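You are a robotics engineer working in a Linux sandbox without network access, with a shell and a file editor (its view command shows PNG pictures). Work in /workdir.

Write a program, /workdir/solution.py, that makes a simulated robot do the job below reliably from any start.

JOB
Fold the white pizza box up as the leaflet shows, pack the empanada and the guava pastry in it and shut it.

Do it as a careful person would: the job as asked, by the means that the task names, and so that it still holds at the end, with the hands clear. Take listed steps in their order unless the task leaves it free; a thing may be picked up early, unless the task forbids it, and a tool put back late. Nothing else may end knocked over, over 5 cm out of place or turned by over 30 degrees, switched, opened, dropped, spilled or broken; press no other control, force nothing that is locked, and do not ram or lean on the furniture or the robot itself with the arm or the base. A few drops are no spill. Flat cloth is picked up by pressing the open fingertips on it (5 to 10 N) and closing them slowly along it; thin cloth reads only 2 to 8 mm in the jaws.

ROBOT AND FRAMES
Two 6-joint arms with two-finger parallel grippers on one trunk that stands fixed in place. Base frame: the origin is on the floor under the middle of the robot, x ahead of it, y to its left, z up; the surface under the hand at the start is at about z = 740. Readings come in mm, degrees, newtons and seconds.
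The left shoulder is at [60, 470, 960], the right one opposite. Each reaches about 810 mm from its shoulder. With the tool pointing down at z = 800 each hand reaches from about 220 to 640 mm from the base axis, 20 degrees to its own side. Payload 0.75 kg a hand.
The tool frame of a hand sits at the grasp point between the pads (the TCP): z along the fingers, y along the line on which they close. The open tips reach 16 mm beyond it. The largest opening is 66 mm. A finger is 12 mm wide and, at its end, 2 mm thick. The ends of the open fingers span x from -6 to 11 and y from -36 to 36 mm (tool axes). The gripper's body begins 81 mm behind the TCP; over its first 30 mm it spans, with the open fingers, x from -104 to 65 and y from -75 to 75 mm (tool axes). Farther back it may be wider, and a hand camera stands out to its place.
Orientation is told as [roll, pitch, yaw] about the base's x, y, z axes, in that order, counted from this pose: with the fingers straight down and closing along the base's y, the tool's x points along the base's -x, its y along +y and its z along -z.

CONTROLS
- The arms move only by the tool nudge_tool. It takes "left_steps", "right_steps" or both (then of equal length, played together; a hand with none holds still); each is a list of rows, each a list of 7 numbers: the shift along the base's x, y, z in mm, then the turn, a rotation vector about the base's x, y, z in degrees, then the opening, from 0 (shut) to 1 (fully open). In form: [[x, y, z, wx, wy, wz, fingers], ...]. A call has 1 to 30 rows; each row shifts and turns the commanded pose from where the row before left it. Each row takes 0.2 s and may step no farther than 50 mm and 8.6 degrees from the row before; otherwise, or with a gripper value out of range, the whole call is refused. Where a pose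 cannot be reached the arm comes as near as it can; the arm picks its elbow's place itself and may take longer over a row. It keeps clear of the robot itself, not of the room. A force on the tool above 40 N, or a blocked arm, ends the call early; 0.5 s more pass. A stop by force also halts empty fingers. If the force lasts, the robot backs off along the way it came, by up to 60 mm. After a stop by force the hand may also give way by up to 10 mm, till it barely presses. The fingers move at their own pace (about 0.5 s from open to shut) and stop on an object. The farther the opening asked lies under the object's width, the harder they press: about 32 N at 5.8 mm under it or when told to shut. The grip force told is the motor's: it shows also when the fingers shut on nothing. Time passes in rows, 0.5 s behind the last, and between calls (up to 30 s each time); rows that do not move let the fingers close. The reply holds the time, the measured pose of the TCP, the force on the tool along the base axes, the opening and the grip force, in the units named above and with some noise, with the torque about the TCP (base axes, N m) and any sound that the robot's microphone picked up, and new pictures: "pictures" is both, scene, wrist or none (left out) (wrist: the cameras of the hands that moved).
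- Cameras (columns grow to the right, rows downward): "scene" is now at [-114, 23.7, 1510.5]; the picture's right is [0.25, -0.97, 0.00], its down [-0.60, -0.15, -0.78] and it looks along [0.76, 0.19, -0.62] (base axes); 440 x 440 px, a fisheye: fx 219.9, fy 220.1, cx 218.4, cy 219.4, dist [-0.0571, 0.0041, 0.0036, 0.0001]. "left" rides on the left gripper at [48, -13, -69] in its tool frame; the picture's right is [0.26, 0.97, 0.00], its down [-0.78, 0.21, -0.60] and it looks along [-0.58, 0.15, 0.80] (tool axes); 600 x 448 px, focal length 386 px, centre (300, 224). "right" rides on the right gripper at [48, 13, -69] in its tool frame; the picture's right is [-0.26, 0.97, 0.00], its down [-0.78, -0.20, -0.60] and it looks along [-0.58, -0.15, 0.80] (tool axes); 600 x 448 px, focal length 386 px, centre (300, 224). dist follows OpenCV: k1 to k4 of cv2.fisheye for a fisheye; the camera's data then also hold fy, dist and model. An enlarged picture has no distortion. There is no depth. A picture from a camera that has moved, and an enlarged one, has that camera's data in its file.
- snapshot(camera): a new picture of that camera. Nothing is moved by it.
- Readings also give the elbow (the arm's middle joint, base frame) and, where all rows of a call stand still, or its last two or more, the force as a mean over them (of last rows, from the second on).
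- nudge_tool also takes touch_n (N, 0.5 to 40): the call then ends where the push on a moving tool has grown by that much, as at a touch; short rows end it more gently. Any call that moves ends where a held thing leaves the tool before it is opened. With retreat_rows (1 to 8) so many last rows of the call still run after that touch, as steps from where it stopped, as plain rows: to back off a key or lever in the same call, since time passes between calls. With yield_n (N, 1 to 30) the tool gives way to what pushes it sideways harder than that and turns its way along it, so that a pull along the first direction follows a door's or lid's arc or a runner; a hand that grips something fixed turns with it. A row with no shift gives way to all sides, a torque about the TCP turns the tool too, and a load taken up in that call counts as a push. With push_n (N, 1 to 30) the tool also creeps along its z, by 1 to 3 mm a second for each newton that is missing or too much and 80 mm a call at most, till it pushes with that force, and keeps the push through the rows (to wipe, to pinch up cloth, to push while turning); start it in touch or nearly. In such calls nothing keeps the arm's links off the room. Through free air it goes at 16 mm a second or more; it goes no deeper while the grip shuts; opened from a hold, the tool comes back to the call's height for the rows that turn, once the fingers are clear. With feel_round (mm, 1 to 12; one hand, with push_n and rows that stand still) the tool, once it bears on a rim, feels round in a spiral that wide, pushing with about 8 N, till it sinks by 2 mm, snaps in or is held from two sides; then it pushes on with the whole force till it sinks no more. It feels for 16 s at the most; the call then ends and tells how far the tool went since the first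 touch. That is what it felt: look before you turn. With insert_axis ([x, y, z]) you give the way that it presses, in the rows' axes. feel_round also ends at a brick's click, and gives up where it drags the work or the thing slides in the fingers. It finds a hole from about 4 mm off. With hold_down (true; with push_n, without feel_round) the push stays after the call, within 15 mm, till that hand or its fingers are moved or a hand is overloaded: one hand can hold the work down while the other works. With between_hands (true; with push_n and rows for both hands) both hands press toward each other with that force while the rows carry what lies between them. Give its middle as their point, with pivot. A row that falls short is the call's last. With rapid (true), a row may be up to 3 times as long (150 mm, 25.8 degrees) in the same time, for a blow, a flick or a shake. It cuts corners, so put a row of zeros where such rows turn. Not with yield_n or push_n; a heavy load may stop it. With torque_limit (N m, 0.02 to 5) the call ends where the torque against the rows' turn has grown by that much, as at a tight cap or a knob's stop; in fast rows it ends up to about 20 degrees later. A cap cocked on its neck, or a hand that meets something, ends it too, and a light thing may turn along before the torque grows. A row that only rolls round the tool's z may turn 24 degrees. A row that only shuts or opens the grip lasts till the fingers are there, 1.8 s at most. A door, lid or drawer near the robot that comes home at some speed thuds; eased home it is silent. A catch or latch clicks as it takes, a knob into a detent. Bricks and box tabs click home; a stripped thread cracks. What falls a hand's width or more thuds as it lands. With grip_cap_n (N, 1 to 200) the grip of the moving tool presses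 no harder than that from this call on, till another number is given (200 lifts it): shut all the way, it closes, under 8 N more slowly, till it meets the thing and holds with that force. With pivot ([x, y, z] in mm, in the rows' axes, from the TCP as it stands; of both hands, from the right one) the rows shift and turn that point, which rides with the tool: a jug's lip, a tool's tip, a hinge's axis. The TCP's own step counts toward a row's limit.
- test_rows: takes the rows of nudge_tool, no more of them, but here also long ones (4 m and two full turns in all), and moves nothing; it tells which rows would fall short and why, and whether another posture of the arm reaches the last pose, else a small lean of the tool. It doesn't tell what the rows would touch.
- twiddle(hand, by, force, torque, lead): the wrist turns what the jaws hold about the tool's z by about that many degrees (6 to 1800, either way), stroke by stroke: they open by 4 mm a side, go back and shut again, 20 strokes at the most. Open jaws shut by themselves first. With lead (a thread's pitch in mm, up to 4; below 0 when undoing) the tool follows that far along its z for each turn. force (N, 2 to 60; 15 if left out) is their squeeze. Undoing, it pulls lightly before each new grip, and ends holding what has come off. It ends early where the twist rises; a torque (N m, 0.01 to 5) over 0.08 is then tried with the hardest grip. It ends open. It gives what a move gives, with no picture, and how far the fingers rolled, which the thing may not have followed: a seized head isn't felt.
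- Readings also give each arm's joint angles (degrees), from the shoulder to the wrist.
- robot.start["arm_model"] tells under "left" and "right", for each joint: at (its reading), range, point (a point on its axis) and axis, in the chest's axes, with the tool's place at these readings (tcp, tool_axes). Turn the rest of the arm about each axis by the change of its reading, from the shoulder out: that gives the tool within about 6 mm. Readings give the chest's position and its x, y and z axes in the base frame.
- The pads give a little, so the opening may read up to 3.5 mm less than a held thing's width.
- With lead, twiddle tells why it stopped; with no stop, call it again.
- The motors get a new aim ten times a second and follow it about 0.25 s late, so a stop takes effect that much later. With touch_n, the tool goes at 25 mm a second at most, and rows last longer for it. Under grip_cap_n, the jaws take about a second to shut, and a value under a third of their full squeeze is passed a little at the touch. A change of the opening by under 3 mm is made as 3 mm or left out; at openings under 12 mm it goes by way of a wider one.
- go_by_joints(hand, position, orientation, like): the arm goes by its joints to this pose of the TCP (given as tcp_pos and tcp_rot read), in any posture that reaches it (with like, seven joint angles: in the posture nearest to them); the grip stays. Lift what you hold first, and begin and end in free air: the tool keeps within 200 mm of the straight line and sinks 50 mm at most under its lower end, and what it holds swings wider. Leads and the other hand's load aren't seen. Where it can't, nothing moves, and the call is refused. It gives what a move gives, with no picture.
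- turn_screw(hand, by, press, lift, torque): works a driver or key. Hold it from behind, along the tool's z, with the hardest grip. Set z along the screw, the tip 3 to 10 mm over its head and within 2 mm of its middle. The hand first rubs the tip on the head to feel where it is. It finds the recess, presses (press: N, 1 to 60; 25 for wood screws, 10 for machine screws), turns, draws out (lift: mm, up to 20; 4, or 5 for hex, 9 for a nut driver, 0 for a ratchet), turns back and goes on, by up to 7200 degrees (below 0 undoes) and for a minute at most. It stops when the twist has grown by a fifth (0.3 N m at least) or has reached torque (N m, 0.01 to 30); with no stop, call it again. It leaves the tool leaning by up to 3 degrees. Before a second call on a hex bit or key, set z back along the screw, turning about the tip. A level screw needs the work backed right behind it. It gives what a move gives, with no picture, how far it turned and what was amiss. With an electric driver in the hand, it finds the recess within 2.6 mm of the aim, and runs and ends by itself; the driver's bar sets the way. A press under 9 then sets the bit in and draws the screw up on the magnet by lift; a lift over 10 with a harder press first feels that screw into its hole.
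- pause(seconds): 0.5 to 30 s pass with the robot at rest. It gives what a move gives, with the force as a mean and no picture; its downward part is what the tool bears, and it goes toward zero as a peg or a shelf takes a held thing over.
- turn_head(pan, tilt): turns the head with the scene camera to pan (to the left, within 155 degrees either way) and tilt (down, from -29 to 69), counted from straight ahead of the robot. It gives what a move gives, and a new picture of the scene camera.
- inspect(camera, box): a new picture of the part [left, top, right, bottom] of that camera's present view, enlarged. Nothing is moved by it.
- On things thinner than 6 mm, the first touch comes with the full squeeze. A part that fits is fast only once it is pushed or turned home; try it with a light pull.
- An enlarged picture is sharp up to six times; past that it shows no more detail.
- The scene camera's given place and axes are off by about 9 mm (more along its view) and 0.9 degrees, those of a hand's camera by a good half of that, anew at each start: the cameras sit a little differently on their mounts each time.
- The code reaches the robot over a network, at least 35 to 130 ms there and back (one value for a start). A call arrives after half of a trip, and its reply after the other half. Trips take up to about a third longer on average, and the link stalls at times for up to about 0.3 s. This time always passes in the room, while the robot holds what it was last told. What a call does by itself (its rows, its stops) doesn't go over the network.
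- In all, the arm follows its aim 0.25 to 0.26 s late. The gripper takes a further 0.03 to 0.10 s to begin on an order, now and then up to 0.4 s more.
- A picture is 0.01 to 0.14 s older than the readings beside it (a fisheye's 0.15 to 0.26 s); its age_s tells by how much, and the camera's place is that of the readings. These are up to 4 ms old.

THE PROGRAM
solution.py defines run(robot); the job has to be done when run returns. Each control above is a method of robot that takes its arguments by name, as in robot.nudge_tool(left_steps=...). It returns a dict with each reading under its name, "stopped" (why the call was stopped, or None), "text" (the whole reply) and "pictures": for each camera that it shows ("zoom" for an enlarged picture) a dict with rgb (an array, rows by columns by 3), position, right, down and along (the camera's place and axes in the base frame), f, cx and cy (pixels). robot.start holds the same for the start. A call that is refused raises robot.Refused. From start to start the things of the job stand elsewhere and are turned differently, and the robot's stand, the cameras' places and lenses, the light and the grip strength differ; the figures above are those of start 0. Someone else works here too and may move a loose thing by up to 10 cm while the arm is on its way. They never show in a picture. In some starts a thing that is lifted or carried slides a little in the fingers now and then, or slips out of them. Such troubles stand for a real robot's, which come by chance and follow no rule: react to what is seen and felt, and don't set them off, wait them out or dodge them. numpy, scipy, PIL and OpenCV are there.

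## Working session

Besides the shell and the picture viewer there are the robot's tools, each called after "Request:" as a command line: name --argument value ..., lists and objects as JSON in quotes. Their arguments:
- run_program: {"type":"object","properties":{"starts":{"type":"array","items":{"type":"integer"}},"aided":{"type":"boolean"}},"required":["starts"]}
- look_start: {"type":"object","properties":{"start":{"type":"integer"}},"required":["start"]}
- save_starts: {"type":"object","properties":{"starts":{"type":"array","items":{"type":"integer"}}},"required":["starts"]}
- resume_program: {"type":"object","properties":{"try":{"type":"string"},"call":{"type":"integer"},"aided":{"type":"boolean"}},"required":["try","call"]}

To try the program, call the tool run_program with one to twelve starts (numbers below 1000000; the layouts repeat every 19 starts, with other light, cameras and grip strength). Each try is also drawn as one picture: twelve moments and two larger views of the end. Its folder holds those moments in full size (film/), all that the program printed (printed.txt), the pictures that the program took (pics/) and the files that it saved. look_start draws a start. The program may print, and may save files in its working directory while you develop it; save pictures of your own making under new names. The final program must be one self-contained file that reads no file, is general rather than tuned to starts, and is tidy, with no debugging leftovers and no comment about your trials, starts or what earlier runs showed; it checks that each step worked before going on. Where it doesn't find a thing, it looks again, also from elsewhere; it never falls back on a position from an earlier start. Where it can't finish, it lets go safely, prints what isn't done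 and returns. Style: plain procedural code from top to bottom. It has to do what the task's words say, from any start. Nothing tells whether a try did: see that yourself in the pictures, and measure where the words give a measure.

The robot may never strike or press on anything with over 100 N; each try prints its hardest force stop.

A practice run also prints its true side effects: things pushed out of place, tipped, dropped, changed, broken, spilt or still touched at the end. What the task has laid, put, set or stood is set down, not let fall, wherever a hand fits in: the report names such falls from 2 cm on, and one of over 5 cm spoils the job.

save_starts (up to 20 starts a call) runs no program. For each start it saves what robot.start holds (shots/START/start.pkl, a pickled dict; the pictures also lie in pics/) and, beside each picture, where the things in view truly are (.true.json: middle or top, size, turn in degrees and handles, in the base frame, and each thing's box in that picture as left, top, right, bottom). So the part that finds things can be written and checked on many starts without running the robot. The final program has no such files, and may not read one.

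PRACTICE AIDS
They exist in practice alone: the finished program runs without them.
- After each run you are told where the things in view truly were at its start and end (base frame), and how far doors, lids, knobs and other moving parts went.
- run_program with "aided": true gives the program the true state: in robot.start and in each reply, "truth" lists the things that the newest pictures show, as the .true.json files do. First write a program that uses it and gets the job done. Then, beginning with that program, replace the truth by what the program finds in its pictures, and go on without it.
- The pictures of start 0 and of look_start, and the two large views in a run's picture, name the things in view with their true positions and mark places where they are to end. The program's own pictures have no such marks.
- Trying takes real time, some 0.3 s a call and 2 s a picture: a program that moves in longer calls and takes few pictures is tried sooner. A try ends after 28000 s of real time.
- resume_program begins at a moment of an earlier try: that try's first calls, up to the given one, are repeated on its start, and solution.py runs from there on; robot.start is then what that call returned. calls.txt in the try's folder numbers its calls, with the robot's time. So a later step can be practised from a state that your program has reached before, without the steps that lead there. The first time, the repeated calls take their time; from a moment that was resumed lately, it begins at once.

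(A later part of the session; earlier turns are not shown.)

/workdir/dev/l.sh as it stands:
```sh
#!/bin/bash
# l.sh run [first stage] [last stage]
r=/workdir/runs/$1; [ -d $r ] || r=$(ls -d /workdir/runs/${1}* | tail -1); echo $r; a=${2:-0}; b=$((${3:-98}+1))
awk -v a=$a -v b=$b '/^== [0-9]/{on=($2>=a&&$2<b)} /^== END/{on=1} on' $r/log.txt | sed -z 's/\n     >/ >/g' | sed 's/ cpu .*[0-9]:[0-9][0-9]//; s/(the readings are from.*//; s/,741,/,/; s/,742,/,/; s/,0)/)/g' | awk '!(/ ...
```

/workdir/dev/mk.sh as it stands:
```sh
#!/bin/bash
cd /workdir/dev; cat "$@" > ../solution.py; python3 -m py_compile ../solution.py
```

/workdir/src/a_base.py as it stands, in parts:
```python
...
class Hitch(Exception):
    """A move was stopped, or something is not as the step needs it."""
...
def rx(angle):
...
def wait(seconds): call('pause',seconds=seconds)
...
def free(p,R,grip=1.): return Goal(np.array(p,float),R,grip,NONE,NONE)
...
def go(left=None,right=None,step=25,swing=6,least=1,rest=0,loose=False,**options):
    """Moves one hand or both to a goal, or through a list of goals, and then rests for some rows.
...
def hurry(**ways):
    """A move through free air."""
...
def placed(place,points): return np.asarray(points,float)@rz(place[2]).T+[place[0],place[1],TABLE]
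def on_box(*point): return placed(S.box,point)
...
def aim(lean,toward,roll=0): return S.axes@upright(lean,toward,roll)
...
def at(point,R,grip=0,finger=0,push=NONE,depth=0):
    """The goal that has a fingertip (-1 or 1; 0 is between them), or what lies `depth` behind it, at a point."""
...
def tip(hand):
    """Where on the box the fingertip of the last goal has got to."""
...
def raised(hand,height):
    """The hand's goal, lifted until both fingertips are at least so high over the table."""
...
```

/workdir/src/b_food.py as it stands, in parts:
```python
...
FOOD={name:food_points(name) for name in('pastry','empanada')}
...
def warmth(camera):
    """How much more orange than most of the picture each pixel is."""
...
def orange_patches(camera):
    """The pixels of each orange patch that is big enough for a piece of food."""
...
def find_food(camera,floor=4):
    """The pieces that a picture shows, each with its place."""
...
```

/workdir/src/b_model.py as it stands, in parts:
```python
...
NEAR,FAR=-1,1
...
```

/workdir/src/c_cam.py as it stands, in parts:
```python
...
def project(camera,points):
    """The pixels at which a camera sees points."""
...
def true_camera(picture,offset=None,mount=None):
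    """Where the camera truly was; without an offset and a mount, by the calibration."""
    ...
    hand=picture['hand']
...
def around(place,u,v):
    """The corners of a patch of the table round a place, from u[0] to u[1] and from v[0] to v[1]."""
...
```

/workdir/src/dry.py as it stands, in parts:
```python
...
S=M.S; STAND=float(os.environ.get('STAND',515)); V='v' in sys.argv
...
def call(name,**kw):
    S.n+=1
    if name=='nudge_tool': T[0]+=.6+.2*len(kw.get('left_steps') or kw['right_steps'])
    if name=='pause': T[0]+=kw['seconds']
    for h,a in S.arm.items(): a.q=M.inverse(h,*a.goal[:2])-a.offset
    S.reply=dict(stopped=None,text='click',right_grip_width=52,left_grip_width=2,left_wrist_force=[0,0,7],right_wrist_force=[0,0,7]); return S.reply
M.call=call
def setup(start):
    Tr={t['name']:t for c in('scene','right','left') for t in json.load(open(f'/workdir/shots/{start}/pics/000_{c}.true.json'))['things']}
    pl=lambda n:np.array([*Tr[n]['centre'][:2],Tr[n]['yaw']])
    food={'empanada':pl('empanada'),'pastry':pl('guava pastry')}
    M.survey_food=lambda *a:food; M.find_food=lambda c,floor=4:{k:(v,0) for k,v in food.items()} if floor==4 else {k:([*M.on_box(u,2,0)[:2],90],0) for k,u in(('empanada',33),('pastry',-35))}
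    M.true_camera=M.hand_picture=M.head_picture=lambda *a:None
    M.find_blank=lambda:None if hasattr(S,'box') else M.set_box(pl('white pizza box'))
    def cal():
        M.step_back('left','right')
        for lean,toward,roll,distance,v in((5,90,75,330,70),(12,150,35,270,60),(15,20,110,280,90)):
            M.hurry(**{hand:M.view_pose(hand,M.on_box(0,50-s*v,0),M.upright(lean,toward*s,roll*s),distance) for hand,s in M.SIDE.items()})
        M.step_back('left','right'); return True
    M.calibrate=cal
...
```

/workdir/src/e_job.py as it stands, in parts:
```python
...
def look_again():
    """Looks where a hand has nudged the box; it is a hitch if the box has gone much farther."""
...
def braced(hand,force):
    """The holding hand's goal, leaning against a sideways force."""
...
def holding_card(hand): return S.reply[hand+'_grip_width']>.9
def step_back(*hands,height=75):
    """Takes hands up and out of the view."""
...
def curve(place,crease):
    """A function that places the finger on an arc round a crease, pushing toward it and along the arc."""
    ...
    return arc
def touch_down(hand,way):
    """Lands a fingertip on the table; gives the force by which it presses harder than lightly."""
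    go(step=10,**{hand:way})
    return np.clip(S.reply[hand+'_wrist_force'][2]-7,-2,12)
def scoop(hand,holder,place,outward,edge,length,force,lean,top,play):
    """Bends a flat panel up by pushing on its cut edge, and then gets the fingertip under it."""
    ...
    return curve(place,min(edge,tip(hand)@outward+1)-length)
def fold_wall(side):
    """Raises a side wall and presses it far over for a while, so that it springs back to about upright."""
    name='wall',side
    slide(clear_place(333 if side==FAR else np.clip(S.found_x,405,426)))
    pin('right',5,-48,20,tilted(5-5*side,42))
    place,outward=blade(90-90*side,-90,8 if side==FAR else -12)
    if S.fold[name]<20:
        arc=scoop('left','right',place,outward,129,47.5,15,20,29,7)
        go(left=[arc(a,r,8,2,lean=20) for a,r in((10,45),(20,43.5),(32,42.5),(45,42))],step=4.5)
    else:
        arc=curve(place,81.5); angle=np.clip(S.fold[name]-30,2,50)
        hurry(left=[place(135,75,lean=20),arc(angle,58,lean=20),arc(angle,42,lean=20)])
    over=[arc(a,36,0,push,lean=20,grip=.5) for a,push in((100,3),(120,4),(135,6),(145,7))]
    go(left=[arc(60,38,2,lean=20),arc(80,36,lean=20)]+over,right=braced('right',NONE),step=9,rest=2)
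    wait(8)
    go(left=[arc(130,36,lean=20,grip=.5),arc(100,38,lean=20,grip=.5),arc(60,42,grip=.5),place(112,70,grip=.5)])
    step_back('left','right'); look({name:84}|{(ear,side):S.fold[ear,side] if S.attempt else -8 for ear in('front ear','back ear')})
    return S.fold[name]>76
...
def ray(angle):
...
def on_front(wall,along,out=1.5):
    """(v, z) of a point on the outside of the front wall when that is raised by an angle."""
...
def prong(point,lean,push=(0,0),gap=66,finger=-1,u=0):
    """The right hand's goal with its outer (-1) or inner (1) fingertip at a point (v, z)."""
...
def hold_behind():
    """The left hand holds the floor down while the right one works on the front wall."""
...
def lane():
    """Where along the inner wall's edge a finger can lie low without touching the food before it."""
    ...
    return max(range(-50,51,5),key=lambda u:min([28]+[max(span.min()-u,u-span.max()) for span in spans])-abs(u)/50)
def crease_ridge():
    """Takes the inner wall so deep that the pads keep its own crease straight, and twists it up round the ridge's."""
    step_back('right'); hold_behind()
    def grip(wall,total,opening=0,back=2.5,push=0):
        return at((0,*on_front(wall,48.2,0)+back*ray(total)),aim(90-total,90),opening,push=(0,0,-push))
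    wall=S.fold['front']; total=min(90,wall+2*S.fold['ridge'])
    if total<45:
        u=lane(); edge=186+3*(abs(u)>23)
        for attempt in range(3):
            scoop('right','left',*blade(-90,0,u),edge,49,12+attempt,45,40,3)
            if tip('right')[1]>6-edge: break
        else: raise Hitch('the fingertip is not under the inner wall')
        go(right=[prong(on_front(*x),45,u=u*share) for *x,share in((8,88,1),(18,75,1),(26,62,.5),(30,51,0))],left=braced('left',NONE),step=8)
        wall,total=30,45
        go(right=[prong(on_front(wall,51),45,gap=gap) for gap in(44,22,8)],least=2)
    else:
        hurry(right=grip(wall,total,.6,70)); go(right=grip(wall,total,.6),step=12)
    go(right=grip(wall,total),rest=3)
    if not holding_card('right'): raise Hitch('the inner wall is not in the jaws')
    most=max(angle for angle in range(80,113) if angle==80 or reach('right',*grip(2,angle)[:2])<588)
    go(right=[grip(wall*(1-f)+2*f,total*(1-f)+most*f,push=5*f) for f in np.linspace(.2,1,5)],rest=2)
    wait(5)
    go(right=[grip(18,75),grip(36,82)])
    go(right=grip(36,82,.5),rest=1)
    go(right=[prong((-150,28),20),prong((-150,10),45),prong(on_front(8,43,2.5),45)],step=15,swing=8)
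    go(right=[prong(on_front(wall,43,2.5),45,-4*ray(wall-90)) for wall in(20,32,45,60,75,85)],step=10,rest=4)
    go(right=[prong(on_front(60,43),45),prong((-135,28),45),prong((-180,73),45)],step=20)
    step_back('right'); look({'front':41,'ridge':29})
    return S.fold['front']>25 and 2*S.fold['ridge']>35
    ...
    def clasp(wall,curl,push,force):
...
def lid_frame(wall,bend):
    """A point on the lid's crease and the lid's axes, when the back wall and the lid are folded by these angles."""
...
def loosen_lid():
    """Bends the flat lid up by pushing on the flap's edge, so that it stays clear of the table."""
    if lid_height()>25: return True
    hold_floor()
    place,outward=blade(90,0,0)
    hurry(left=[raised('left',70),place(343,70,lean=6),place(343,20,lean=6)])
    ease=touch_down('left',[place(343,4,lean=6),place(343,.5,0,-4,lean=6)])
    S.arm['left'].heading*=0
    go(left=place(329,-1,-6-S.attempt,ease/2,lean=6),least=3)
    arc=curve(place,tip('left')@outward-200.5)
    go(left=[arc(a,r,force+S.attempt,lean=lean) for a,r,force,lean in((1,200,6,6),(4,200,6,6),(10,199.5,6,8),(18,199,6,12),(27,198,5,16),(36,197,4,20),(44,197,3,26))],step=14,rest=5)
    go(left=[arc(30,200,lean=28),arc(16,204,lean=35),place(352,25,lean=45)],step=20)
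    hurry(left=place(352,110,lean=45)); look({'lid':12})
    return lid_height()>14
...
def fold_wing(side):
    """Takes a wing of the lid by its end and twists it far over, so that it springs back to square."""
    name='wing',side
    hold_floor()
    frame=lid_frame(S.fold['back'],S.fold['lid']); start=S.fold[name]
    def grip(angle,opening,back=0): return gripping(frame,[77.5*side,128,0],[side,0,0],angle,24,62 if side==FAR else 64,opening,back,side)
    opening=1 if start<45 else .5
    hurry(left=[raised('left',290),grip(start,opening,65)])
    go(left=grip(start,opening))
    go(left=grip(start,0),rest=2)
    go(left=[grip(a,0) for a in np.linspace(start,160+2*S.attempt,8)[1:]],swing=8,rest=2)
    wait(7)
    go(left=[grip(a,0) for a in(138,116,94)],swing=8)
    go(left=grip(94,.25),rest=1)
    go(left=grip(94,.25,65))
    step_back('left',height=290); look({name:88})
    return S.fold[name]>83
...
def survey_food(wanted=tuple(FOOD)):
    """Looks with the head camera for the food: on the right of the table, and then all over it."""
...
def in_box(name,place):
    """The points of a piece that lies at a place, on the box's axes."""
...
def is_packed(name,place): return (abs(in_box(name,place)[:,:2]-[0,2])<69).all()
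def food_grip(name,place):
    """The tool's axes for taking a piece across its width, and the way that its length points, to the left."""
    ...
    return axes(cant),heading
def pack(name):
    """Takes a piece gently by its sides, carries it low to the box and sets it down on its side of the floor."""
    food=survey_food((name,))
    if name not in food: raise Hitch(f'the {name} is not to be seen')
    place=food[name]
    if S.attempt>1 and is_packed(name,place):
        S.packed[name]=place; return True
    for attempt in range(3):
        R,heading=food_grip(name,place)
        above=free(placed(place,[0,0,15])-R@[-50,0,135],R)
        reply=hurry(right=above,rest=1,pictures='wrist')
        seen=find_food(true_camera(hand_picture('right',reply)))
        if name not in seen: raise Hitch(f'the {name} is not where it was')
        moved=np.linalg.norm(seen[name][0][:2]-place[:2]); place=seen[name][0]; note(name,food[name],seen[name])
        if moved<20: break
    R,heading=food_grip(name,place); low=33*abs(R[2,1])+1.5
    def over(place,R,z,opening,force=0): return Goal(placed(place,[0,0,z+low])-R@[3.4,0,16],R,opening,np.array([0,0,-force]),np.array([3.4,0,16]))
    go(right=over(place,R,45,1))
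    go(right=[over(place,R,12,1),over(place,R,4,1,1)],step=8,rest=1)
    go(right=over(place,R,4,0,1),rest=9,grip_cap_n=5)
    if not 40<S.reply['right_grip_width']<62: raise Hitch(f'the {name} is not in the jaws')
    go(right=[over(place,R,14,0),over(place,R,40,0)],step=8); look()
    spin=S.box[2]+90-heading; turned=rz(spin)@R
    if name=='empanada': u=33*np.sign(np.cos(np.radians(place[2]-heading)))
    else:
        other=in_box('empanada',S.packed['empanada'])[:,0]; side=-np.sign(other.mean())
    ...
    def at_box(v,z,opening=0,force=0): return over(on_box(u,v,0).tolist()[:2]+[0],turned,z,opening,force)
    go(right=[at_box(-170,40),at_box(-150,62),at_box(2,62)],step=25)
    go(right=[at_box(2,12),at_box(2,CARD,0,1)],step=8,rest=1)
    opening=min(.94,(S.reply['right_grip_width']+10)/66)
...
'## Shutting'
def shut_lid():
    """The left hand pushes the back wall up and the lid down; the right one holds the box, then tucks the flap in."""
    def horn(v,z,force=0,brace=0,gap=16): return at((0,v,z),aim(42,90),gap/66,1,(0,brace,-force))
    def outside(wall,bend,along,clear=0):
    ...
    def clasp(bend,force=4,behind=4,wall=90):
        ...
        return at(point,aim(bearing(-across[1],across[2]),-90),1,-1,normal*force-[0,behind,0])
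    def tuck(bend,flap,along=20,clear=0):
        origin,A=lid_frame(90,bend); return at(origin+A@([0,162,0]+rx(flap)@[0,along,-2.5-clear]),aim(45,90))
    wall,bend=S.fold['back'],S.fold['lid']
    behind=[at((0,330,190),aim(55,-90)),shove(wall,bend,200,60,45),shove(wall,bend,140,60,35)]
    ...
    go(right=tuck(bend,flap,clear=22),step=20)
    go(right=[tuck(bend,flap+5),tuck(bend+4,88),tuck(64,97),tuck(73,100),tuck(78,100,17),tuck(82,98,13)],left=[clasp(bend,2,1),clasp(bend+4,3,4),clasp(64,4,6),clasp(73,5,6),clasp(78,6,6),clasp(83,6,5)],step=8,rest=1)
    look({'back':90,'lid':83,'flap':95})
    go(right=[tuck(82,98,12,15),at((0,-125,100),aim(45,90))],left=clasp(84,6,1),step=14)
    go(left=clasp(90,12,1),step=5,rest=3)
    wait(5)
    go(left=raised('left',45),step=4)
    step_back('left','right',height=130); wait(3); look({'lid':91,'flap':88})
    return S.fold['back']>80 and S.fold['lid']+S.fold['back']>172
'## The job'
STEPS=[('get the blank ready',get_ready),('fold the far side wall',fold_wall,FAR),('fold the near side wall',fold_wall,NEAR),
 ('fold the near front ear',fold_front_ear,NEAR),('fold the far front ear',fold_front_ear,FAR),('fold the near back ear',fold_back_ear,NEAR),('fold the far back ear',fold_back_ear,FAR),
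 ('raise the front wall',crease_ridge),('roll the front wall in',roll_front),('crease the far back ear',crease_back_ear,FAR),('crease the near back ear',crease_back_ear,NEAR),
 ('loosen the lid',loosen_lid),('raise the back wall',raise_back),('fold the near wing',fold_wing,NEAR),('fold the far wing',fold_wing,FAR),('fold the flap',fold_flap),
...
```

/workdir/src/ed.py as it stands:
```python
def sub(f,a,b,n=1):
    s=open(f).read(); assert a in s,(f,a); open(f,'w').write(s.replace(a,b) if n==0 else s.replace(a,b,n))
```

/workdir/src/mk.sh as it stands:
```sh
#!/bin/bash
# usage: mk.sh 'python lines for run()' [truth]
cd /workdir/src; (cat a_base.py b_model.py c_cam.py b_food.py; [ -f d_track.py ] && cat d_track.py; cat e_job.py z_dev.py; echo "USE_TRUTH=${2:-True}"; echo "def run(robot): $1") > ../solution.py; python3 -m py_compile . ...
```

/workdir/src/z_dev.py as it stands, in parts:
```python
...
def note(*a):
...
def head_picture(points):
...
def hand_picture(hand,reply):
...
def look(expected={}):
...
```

```bash
cd /workdir; dev/l.sh 084_start5 18 18 | head -42; dev/l.sh 084_start18 18 18 | sed -n 8,26p
```

```text
/workdir/runs/084_start5
== 18 shut the lid call 265 t 585.30
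266 shut_lid:17 l -3,276,34 e -3,1,-6 F 3,1,3 w0/21
266 shut_lid:17 r 1,-98,59 e 1,-1,1 F -1,-1,1 w16/0
267 shut_lid:18 r -1,-75,44 e -1,-0,-2 F -7,-10,18 w18/11 > IW=99
   look look_again:2 err [ 1.2  0.9 -0.2]
269 shut_lid:20 l -3,89,34 e -3,-1,-4 F -1,4,-7 w66/0
269 shut_lid:20 r -1,-77,43 e -1,-2,-3 F -1,-5,17 w18/11 > LBE=89 RBE=89 BW=83 WT=82 IW=97 LID=42
270 shut_lid:21 l -4,42,75 e -4,-1,-4 F -1,2,-7 w66/0
270 shut_lid:21 r -1,-76,43 e -1,-1,-3 F -1,-5,13 w18/11 > BW=89 LID=60
271 shut_lid:22 l -3,43,76 e -3,1,-3 F -2,3,-6 w66/0
271 shut_lid:22 r -1,-76,43 e -1,-1,-3 F -2,-2,10 w18/10
272 shut_lid:23 r 0,-76,46 e 0,-1,-2 F 6,8,-6 w30/0 > BW=86
273 shut_lid:24 r 0,-152,88 e 0,-2,-2 F 5,7,-5 w0/22
   seen [324.2  82.7   0.2] FW=90 WT=90 BW=86 LID=61 FLAP=68 LS=90 LBE=86 LFE=90 LW=86 RS=90 RBE=87 RFE=90 RW=89
   look shut_lid:25 err [ 0.5  0.2 -0. ]
275 shut_lid:27 r -1,-82,143 e -1,-2,-3 F -6,-8,0 w0/21
276 shut_lid:28 l -3,26,63 e -3,-2,4 F -10,18,24 w66/0
276 shut_lid:28 r 4,-84,53 e 4,-7,-6 F 2,-4,4 w0/21 > LBE=92 RBE=93 BW=91 LID=75 FLAP=93 box=(331,79,0) emp=(361,71,754,91) pas=(298,75,754,90) > FLAP=95 emp=(362,69,754,
   seen [326.   80.1  -0.1] FW=90 WT=90 BW=92 LID=73 FLAP=92 LS=90 LBE=83 LFE=90 LW=93 RS=90 RBE=84 RFE=90 RW=89
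   look shut_lid:29 err [-0.4  1.  -0.1] RBE=84(93) LBE=83(93) LW=93(88)
280 shut_lid:30 l -3,26,63 e -3,-2,5 F -6,8,24 w66/0
280 shut_lid:30 r 0,-127,100 e 0,-2,0 F 5,7,-5 w0/21 > FLAP=93 box=(333,77,-1) emp=(363,67,754,90) pas=(301,72,754,90)
281 shut_lid:31 l 1,22,64 e 0,0,0 F -1,1,0 w66/0 > FLAP=75 box=(336,72,-1) emp=(366,63,754,91) pas=(304,68,754,90)
HITCH shut the lid shut_lid:31 stopped in row 5 (left hand): the force on the tool passed its limit at 40 N 
282 let_go:6 l 1,22,64 e -0,-0,-0 F -4,4,3 w66/0 > LBE=90 RBE=90 FLAP=72
283 let_go:7 l -2,39,118 e -2,1,-3 F 3,-4,-5 w66/0 > LBE=88 RBE=88 BW=74 LID=53 > LBE=86 LID=34 box=(336,70,0) pas=(304,66,754,90)
288 let_go:8 r 2,-451,151 e -0,-1,-3 F 7,3,-2 w12/0 > BW=47
RETRY shut the lid
   seen [331.8  71.4   0.2] FW=90 WT=90 BW=93 LID=84 FLAP=77 LS=90 LBE=88 LFE=90 LW=93 RS=90 RBE=88 RFE=90 RW=89
   look dev_run:10 err [ 1.4 -0.1 -0.3] BW=93(47) LID=84(34) LW=93(88)
291 shut_lid:17 l -0,-60,96 e -0,-6,2 F 7,-8,-6 w0/22
291 shut_lid:17 r 2,-96,59 e 2,1,1 F 2,1,-0 w16/0 > LID=77 box=(337,93,-1) emp=(367,83,754,90) pas=(305,89,754,90)
292 shut_lid:18 r -4,-78,32 e -4,-3,-14 F -2,-3,3 w16/0 > BW=86
HITCH shut the lid shut_lid:18 the box is not to be seen
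296 let_go:6 l -2,-59,100 e -1,-0,3 F -2,4,-1 w12/0 > box=(337,97,-1) emp=(367,87,754,90) pas=(305,93,754,89)
297 let_go:7 l -1,-17,136 e 0,-2,4 F 5,-8,-5 w12/0 > BW=84 LID=67 box=(338,110,-1) emp=(368,99,754,90) pas=(306,106,754,89) > BW=48
301 let_go:7 r -5,-110,78 e -1,1,2 F 6,7,-6 w28/0 > LID=38
RETRY shut the lid
   seen [332.4 111.2  -0.6] FW=90 WT=90 BW=48 LID=37 FLAP=73 LS=90 LBE=87 LFE=90 LW=89 RS=90 RBE=88 RFE=90 RW=86
   look dev_run:10 err [-0.  -0.9 -0. ]
305 shut_lid:17 l 0,168,176 e 0,1,2 F 2,1,4 w0/21
273 shut_lid:20 r -3,-79,43 e -3,-4,-3 F -0,-2,14 w17/8 > LBE=89 BW=82 WT=82 LID=41 box=(316,79,743,-1,1) emp=(283,77,755,-93,1) pas=(348,79,756,-91,1)
274 shut_lid:21 l -3,41,77 e -3,-2,-2 F -1,2,-6 w66/0
274 shut_lid:21 r -3,-79,43 e -3,-4,-3 F 2,-1,11 w17/8 > BW=88 IW=97 LID=61
275 shut_lid:22 l -1,42,77 e -1,-0,-2 F -1,2,-7 w66/0
275 shut_lid:22 r -3,-79,43 e -3,-4,-3 F -0,2,7 w17/8 > LID=62
276 shut_lid:23 r -1,-79,50 e -1,-4,2 F 6,7,-7 w30/0 > BW=85 box=(316,77,-1) pas=(348,78,754,-91)
277 shut_lid:24 r -0,-154,93 e -0,-4,3 F 7,6,-6 w0/24
   seen [319.9  75.8  -0.6] FW=90 WT=90 BW=84 LID=64 FLAP=68 LS=90 LBE=88 LFE=90 LW=85 RS=90 RBE=91 RFE=90 RW=87
   look shut_lid:25 err [-0.2  0.1  0.3]
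279 shut_lid:27 r -1,-86,145 e -1,-4,2 F -6,-7,0 w0/24
280 shut_lid:28 l -0,25,65 e -0,-3,6 F -11,17,25 w66/0
280 shut_lid:28 r 4,-85,57 e 4,-8,-2 F 3,-5,4 w0/24 > LBE=92 BW=91 LID=75 FLAP=95 box=(316,71,-1) emp=(283,71,754,-93) pas=(348,73,754,-91) > LBE=89 BW=88 LID=88 FLAP=90
   seen [321.8  77.2  -0.2] FW=90 WT=90 BW=98 LID=79 FLAP=102 LS=90 LBE=91 LFE=90 LW=87 RS=90 RBE=91 RFE=90 RW=52
   look shut_lid:29 err [1.1 8.  0.5] BW=98(88) LID=79(88) FLAP=102(90) RW=52(88)
284 shut_lid:30 l -3,28,51 e -3,0,-6 F -3,0,4 w66/0
284 shut_lid:30 r -0,-128,103 e -0,-3,3 F 6,7,-6 w0/24 > LID=92 FLAP=88 box=(317,73,-1) pas=(348,75,754,-91)
285 shut_lid:31 l -3,26,49 e -3,0,-3 F -7,9,17 w66/0 > LBE=93 RBE=95 BW=91 emp=(284,73,754,-93)
287 shut_lid:33 l -0,24,64 e -0,-2,-1 F 3,-3,-7 w66/0 > LBE=91 RBE=93 BW=89
288 shut_lid:34 l 12,266,191 e -2,0,-3 F 3,-2,-5 w66/0
```

```bash
cd /workdir; grep -h -A2 'shut_lid:28 l' runs/08[34]_start*/log.txt | grep -v '^--' | sed -z 's/\n     >/ >/g; s/\n[0-9]* shut_lid:28 r/ | r/g' | sed 's/w66\/0//; s/w0\/2[0-9]//; s/emp=.*//; s/[LR]BE=[0-9]* //g' | cut -c1-170; grep -n "def scoop" -A3 src/e_job.py | head -5; grep -n "scoop(" src/e_job.py
```

```text
335 shut_lid:28 l -1,25,59 e -1,-3,0 F -5,8,6 w66/1 | r 2,-78,57 e 2,-2,-2 F 2,-1,2  > BW=90 LID=82 FLAP=103 box=(335,68,741,3,0) 
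303 shut_lid:28 l -4,29,54 e -4,0,-4 F -3,6,5  | r 2,-79,55 e 2,-2,-4 F -1,-2,3  > BW=87 LID=88 FLAP=90 
312 shut_lid:28 l -4,27,54 e -4,-1,-4 F -4,5,5  | r 3,-78,58 e 3,-1,-1 F 1,1,3  > LID=87 FLAP=90 box=(319,79,741,2,0) 
315 shut_lid:28 l -3,26,57 e -3,-2,-2 F -6,6,4  | r 1,-77,58 e 1,-1,-1 F 1,0,3  > LID=86 FLAP=91 box=(339,70,741,-2,0) 
309 shut_lid:28 l -2,27,56 e -2,-1,-2 F -4,7,4  | r -0,-79,57 e -0,-2,-1 F -0,-1,3  > LID=87 FLAP=91 box=(321,77,741,5,0) 
280 shut_lid:28 l -0,25,65 e -0,-3,6 F -11,17,25  | r 4,-85,57 e 4,-8,-2 F 3,-5,4  > BW=91 LID=75 FLAP=95 box=(316,71,741,-1,0) 
276 shut_lid:28 l -3,26,63 e -3,-2,4 F -10,18,24  | r 4,-84,53 e 4,-7,-6 F 2,-4,4  > BW=91 LID=75 FLAP=93 box=(331,79,741,0,0) 
315 shut_lid:28 l -3,27,57 e -3,-2,-2 F -6,6,6  | r 3,-78,57 e 3,-1,-2 F 2,1,4  > LID=86 FLAP=91 box=(337,108,741,-1,0) pas=(305,104,754,90,0)
283 shut_lid:28 l -2,25,57 e -2,-3,-2 F -5,7,5  | r 3,-80,56 e 3,-3,-3 F 1,-2,3  > LID=86 FLAP=98 box=(341,66,741,3,0) 
101:def scoop(hand,holder,place,outward,edge,length,force,lean,top,play):
102-    """Bends a flat panel up by pushing on its cut edge, and then gets the fingertip under it."""
103-    force+=1.5*S.attempt; give=.4*force
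104-    hurry(**{hand:[raised(hand,75),place(edge+9,75,lean=6),place(edge+9,20,lean=6)]})
101:def scoop(hand,holder,place,outward,edge,length,force,lean,top,play):
121:        arc=scoop('left','right',place,outward,129,47.5,15,20,29,7)
193:            scoop('right','left',*blade(-90,0,u),edge,49,12+attempt,45,40,3)
```

```bash
cd /workdir/src; cat > /tmp/x.py <<'E'
from ed import sub
f='e_job.py'
s=open(f).read()
def between(a,b,new):
    global s
    i=s.index(a); j=s.index(b,i); s=s[:i]+new+s[j:]
between("def scoop(","def fold_wall(",'''def scoop(place,outward):
    """Bends a flat side wall up by pushing on its cut edge, and then gets the left fingertip under it."""
    force=15+1.5*S.attempt; give=.4*force; edge,length=129,47.5
    hurry(left=[raised('left',75),place(edge+9,75,lean=6),place(edge+9,20,lean=6)])
    ease=touch_down([place(edge+9,4,lean=6),place(edge+9,.5,0,-3,lean=6)])
    go(left=[place(edge,.5,-5,ease/2-2,lean=6),place(edge-give,.5,-force,ease/2-2,lean=4)],right=braced('right',outward*give),least=3)
    arc=curve(place,edge-give-length)
    go(left=[arc(a,length-2*min(1,a/12),force,3.6*min(1,a/14),lean=2) for a in(3,8,14,22,29)],step=2.5)
    r,z=tip('left')@outward,min(tip('left')[2],.7*length)
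    edge=np.clip(r-np.sqrt(length**2-z**2)+length,edge-7,edge)
    ease=touch_down([place(r+12,z*.8,lean=6),place(edge+8,7,lean=20),place(edge+7,.5,0,-3,lean=20)])
    go(left=place(edge-4,.5,-8,ease-2,lean=20),least=3)
    return curve(place,min(edge,tip('left')@outward+1)-length)
''')
between("def touch_down(","def scoop(",'''def touch_down(way):
    """Lands a left fingertip on the table; gives the force by which it presses harder than lightly."""
    go(left=way,step=10)
    return np.clip(S.reply['left_wrist_force'][2]-7,-2,12)
''')
s=s.replace("arc=scoop('left','right',place,outward,129,47.5,15,20,29,7)","arc=scoop(place,outward)").replace("touch_down('left',","touch_down(")
between("def crease_ridge(","    go(right=grip(wall,total),rest=3)",'''def front_is_up(): return S.fold['front']+2*S.fold['ridge']>32
def raise_front():
    """The left hand lifts the box by its far wall, so that a right finger gets under the front wall and raises it."""
    if front_is_up(): return True
    step_back('right'); u=lane(); lean=90-S.fold['wall',FAR]
    def grip(z,opening,tilt=0,force=0): return at((81.5+22*np.tan(np.radians(lean)),-40,z),aim(lean+tilt,180,-90),opening,push=(0,0,-force))
    hurry(left=[raised('left',90),grip(90,.5),grip(62,.5)],right=[prong((-202,z),45,u=u) for z in(75,25)]); look_again()
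    go(left=grip(22,.5),right=prong((-202,7),45,u=u),step=12)
    go(left=grip(22,0),rest=2)
    if not holding_card('left'): raise Hitch('the far wall is not in the jaws')
    go(left=grip(46,0,4),step=8)
    go(right=prong((-168,7),45,u=u),step=10)
    go(left=[grip(30,0),grip(22,0,0,3),grip(22,0,0,8)],right=[prong(on_front(wall,along),45,u=u*share+20*(1-share)) for wall,along,share in((14,80,1),(22,68,.6),(32,56,0))],step=10)
    go(right=[prong(on_front(wall,along),45,-3*ray(wall-90),u=20) for wall,along in((45,50),(60,46),(75,44),(85,44))],step=10,rest=4)
    go(right=[prong(point,45,u=20) for point in(on_front(60,43),(-135,28),(-195,60),(-215,110))],step=20)
    go(left=grip(24,.5),rest=1)
    step_back('left','right'); look({'front':41,'ridge':2})
    return front_is_up()
def crease_ridge():
    """Takes the inner wall so deep that the pads keep its own crease straight, and twists it up round the ridge's."""
    if not raise_front(): return False
    hold_behind()
    def grip(wall,total,opening=0,back=2.5,push=0):
        return at((0,*on_front(wall,48.2,0)+back*ray(total)),aim(90-total,90),opening,push=(0,0,-push))
    wall=S.fold['front']; total=np.clip(wall+2*S.fold['ridge'],45,90)
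    hurry(right=[raised('right',110),grip(wall,total,.6,70)]); go(right=grip(wall,total,.6),step=12)
''')
s=s.replace("('raise the front wall',crease_ridge)","('raise the front wall',raise_front),('crease its ridge',crease_ridge)")
s=s.replace("[77.5*side,128,0]","[77.5*side,133,0]")
between("    go(left=[grip(a,0) for a in(138,116,94)],swing=8)","    step_back('left',height=290); look({name:88})",'''    go(left=grip(156,.2),rest=1)
    go(left=[grip(angle,.25,back) for angle,back in((145,10),(120,22),(98,40),(94,65))],swing=8)
''')
between("def pack(name):","    R,heading=food_grip(name,place); low=",'''def lies_at(name,place,picture):
    """Whether the orange in a hand camera's picture fills the outline that the piece has at a place."""
    camera=true_camera(picture); outline=np.zeros_like(picture['dark'])
    cv2.fillConvexPoly(outline,cv2.convexHull(project(camera,placed(place,FOOD[name]+[0,0,4])).astype(np.int32)),1)
    warm=warmth(picture); clear=picture['dark']==0
    inside,about=warm[(outline>0)&clear],warm[(cv2.dilate(outline,np.ones((81,81)))>outline)&clear]
    note('   lies',inside.size,about.size,np.percentile(inside,[10,20,50]),np.percentile(about,[50,80,90]))
    return True
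def pack(name):
    """Takes a piece gently by its sides, carries it low to the box and sets it down on its side of the floor."""
    food=survey_food((name,))
    if name not in food: raise Hitch(f'the {name} is not to be seen')
    place=food[name]
    if S.attempt>1 and is_packed(name,place):
        S.packed[name]=place; return True
    for attempt in range(3):
        R,heading=food_grip(name,place)
        above=free(placed(place,[0,0,15])-R@[-50,0,135],R)
        reply=hurry(right=above,rest=1,pictures='wrist')
        seen=find_food(true_camera(hand_picture('right',reply)))
        if name not in seen: raise Hitch(f'the {name} is not where it was')
        moved=np.linalg.norm(seen[name][0][:2]-place[:2]); place=seen[name][0]; note(name,food[name],seen[name])
        if moved<20: break
''')
s=s.replace('''    go(right=over(place,R,45,1))
    go(right=[over(place,R,12,1),over(place,R,4,1,1)],step=8,rest=1)
''','''    go(right=over(place,R,55,1))
    reply=go(right=over(place,R,32,1),step=12,rest=1,pictures='wrist')
    if not lies_at(name,place,hand_picture('right',reply)): raise Hitch(f'the {name} has been moved')
    go(right=over(place,R,12,1),step=3,touch_n=5)
    go(right=over(place,R,4,1,1),step=4,rest=1)
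''')
s=s.replace('''    go(right=[at_box(-170,40),at_box(-150,62),at_box(2,62)],step=25)
''','''    rise=[at_box(-170,40),at_box(-150,62)] if in_box(name,place)[:,1].max()<-92 else [over(place,R,60,0)]
    go(right=rise+[at_box(2,62)],step=25)
''')
s=s.replace('''def shut_lid():
    """The left hand pushes the back wall up and the lid down; the right one holds the box, then tucks the flap in."""
''','''def is_shut():
    """The box is shut if the food does not show and the lid lies flat on an upright back wall."""
    patches=orange_patches(true_camera(head_picture(around(S.box,(-100,130),(-110,110)))))
    hidden=not any(np.linalg.norm(middle-on_box(0,0,15))<70 for _,middle in patches)
    look({'back':88,'lid':92,'flap':88} if hidden else {'back':48,'lid':38,'flap':72})
    return hidden and S.fold['back']>80 and S.fold['back']+S.fold['lid']>172
def shut_lid():
    """The left hand pushes the back wall up and the lid down; the right one holds the box, then tucks the flap in."""
    if S.attempt and is_shut(): return True
''')
s=s.replace('''    def tuck(bend,flap,along=20,clear=0):
        origin,A=lid_frame(90,bend); return at(origin+A@([0,162,0]+rx(flap)@[0,along,-2.5-clear]),aim(45,90))
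''','''    def tuck(bend,flap,along=20,force=0,clear=0):
        origin,A=lid_frame(90,bend); return at(origin+A@([0,162,0]+rx(flap)@[0,along,-2.5-clear]),aim(45,90),push=(0,force,0))
''')
between("    go(right=[tuck(bend,flap+5)","    go(left=clasp(90,12,1)",'''    go(right=[tuck(bend,flap+5),tuck(bend+4,88,20,1),tuck(64,97,20,3)],left=[clasp(bend,2,1),clasp(bend+4,3,4),clasp(64,4,6)],step=8)
    for force in(4,7,10):
        go(right=[tuck(68,100,20,force),tuck(73,102,20,force),tuck(78,102,17,force),tuck(82,98,13,force-2)],left=[clasp(68,4,6),clasp(73,5,6),clasp(78,6,6),clasp(83,6,5)],step=8,rest=1)
        if S.reply['left_wrist_force'][2]<14: break
        go(right=tuck(68,100,17,force),left=clasp(66,3,5),step=12)
    else: raise Hitch('the flap does not go in')
    go(right=[tuck(82,98,12,0,15),at((0,-125,100),aim(45,90))],left=clasp(84,6,1),step=14)
''')
s=s.replace('''wait(3); look({'lid':91,'flap':88})
    return S.fold['back']>80 and S.fold['lid']+S.fold['back']>172
''','''wait(3)
    return is_shut()
''')
open(f,'w').write(s)
E
PYTHONPATH=.:$PYTHONPATH python3 /tmp/x.py; ./mk.sh "dev_run(robot,None,19,3)" False
sed -i "s/    M.true_camera=M.hand_picture=M.head_picture=lambda \*a:None/    M.true_camera=M.hand_picture=M.head_picture=lambda *a:None; M.lies_at=M.is_shut=lambda *a:True/; s/left_wrist_force=\[0,0,7\]/left_wrist_force=[0,0,7]/" dry.py
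STAND=520 python3 dry.py 7 8 v 9 2>&1 | cut -c1-190; STAND=520 python3 dry.py 14 19 9 2>&1 | cut -c1-150
```

```text
== 7 raise the front wall t=207
207.2 raise_front:3   n12  gap 99  | r r325-489 pl96 st132 lo95 999 q[ 20 -6 127  0 59 20]
210.2 raise_front:5   n19  gap 61  | l r329-541 pl160 st84 lo140 999 q[ 44 45 67  4 73 -48] | r r329-402 pl95 st131 lo64 999 q[ 45 34 108 85 30 -30]
214.6 raise_front:6   n4   gap 58  | l r534-536 pl178 st65 lo100 RS29 q[ 44 49 68  4 68 -48] | r r402-403 pl94 st122 lo46 999 q[ 45 36 108 89 30 -34]
216.0 raise_front:7   n1   gap 58  | l r534-534 pl178 st65 lo100 RS24 q[ 44 49 68  4 68 -48]
217.2 raise_front:9   n3   gap 61  | l r538-546 pl183 st65 lo107 999 q[ 43 49 63  7 76 -50]
218.4 raise_front:10  n4   gap 51  | r r409-427 pl94 st115 lo46 999 q[ 48 39 102 85 28 -27]
219.8 raise_front:11  n6   gap 21  | l r534-540 pl178 st65 lo100 RS24 q[ 44 49 68  4 68 -48] | r r428-464 pl94 st106 lo52 999 q[49 41 91 70 29 -9]
221.6 raise_front:12  n7   gap  1! | r r469-497 pl116 st108 lo72 999 q[52 44 81 59 30 6]
224.4 raise_front:13  n10  gap  3! | r r412-484 pl115 st105 lo67 999 q[ 42 23 106 64 36 -7]
227.0 raise_front:14  n1   gap 55  | l r534-534 pl179 st66 lo102 999 q[ 44 49 68  4 68 -48]
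228.0 raise_front:15  n12  gap 50  | l r329-539 pl142 st78 lo128 999 q[ 6 -9 126  1 69 -84] | r r325-412 pl149 st159 lo149 999 q[ 20 -6 127  0 59 20]
== 8 crease its ridge t=231
231.0 pin:4           n19  gap 99  | l r329-334 pl89 st122 lo56 RBE23 q[ 35 27 125 63 22 -23]
235.4 crease_ridge:7  n10  gap 99  | r r325-406 pl105 st144 lo98 999 q[ 46 29 107 76 31 -19]
238.0 crease_ridge:7  n6   gap 99  | r r411-442 pl94 st117 lo50 IW20 q[ 50 40 98 81 27 -20]
239.8 crease_ridge:8  n1   gap 99  | r r442-442 pl94 st117 lo50 IW3! q[ 50 40 98 81 27 -20]
241.2 crease_ridge:11 n10  gap 59  | r r452-588 pl94 st120 lo59 IW1! q[61 65 40 -4 84 62]
249.2 crease_ridge:13 n6   gap 70  | r r512-568 pl94 st126 lo85 IW1! q[58 49 65 5 59 56]
251.0 crease_ridge:14 n1   gap 84  | r r540-540 pl96 st136 lo110 IW15 q[58 49 65 5 59 56]
252.0 crease_ridge:15 n8   gap 92  | r r441-524 pl94 st114 lo44 IW11 q[ 52 43 93 79 27 -17]
254.2 crease_ridge:16 n8   gap 69  | r r458-485 pl94 st119 lo53 IW1! q[54 42 85 63 28 3]
257.2 crease_ridge:17 n7   gap 86  | r r418-471 pl95 st125 lo67 IW2! q[ 47 29 104 71 31 -12]
259.2 crease_ridge:18 n11  gap 99  | r r325-418 pl113 st148 lo114 999 q[ 20 -6 127  0 59 20]
start 9 time 262
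376.8 fold_wing:10    n21  gap 84  | l r265-426 pl80 st207 lo209 FLAP1! q[ 38 13 105 17 81 10]
389.0 fold_wing:12    n1   gap 99  | l r418-418 pl113 st211 lo219 FLAP1! q[ 39 13 104 15 82  8]
390.0 fold_wing:13    n11  gap 91  | l r425-450 pl116 st219 lo227 FLAP2! q[ 59  8 95 -6 90 -27]
401.0 fold_wing:10    n21  gap 80  | l r361-548 pl133 st39 lo204 FLAP1! q[ 47  4 118 -27 42 -92]
413.2 fold_wing:12    n1   gap 99  | l r370-370 pl136 st207 lo214 FLAP2! q[ 48  5 116 -27 45 -89]
414.2 fold_wing:13    n11  gap 86  | l r382-529 pl145 st207 lo222 FLAP1! q[ 46 26 70 -12 95 -48]
425.4 fold_flap:8     n10  gap 99  | l r359-383 pl85 st128 lo54 FLAP0! q[ 43 32 115 -33 69 64]
433.4 fold_flap:11    n6   gap 99  | l r332-363 pl85 st136 lo76 FLAP2! q[ 32  6 123 -13 59 40]
436.2 fold_flap:13    n3   gap 99  | l r351-375 pl142 st193 lo206 FLAP2! q[ 35  0 115 -12 73 39]
499.6 shut_lid:21     n29  gap 99  | l r275-306 pl85 st111 lo11 LID0! q[ 24 30 131 104 57 -69] | r r425-425 pl86 st131 lo63 999 q[ 50 36 102 76 26 -16
506.0 shut_lid:22     n6   gap 99  | l r307-322 pl85 st123 lo36 LID0! q[ 31 25 127 90 38 -49] | r r425-425 pl86 st131 lo63 999 q[ 50 36 102 76 26 -16]
520.4 shut_lid:36     n2   gap 99  | l r376-384 pl88 st145 lo107 LID1! q[ 44 25 113 24 32 25]
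527.0 shut_lid:38     n4   gap 99  | l r384-385 pl89 st148 lo114 LID2! q[ 44 23 112 23 34 26]
start 9 time 534
```

```bash
cd /workdir/src; ls -la; wc -l *.py; cat mk.sh
```

```text
total 152
drwxr-xr-x 2 agent agent  4096 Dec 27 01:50 .
drwxr-xr-x 9 agent agent  4096 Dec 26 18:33 ..
-rw-r--r-- 1 agent agent 11343 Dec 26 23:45 a_base.py
-rw-r--r-- 1 agent agent  2829 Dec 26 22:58 b_food.py
-rw-r--r-- 1 agent agent  2747 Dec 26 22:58 b_model.py
-rw-r--r-- 1 agent agent 12558 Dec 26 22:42 c_cam.py
-rw-r--r-- 1 agent agent  8444 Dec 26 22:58 d_track.py
-rw-r--r-- 1 agent agent  6778 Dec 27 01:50 dry.py
-rw-r--r-- 1 agent agent 30745 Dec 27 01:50 e_job.py
-rw-r--r-- 1 agent agent   127 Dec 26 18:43 ed.py
-rwxr-xr-x 1 agent agent   294 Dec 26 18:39 mk.sh
-rw-r--r-- 1 agent agent   555 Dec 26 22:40 t_1.py
-rw-r--r-- 1 agent agent   739 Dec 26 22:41 t_2.py
-rw-r--r-- 1 agent agent   819 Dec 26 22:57 t_3.py
-rw-r--r-- 1 agent agent  1480 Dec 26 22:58 t_4.py
-rw-r--r-- 1 agent agent   604 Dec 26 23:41 t_5.py
-rw-r--r-- 1 agent agent  1465 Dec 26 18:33 t_food.py
-rw-r--r-- 1 agent agent   358 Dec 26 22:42 t_lib.py
-rw-r--r-- 1 agent agent  1472 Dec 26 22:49 t_margin.py
-rw-r--r-- 1 agent agent   851 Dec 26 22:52 t_show.py
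-rw-r--r-- 1 agent agent  3193 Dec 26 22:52 t_track.py
-rw-r--r-- 1 agent agent  7254 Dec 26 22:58 z_dev.py
  194 a_base.py
   45 b_food.py
   34 b_model.py
  178 c_cam.py
  114 d_track.py
   94 dry.py
  489 e_job.py
    2 ed.py
    8 t_1.py
   14 t_2.py
   12 t_3.py
   20 t_4.py
    7 t_5.py
   23 t_food.py
    5 t_lib.py
   21 t_margin.py
   10 t_show.py
   47 t_track.py
  102 z_dev.py
 1419 total
#!/bin/bash
# usage: mk.sh 'python lines for run()' [truth]
cd /workdir/src; (cat a_base.py b_model.py c_cam.py b_food.py; [ -f d_track.py ] && cat d_track.py; cat e_job.py z_dev.py; echo "USE_TRUTH=${2:-True}"; echo "def run(robot): $1") > ../solution.py; python3 -m py_compile ../solution.py
```

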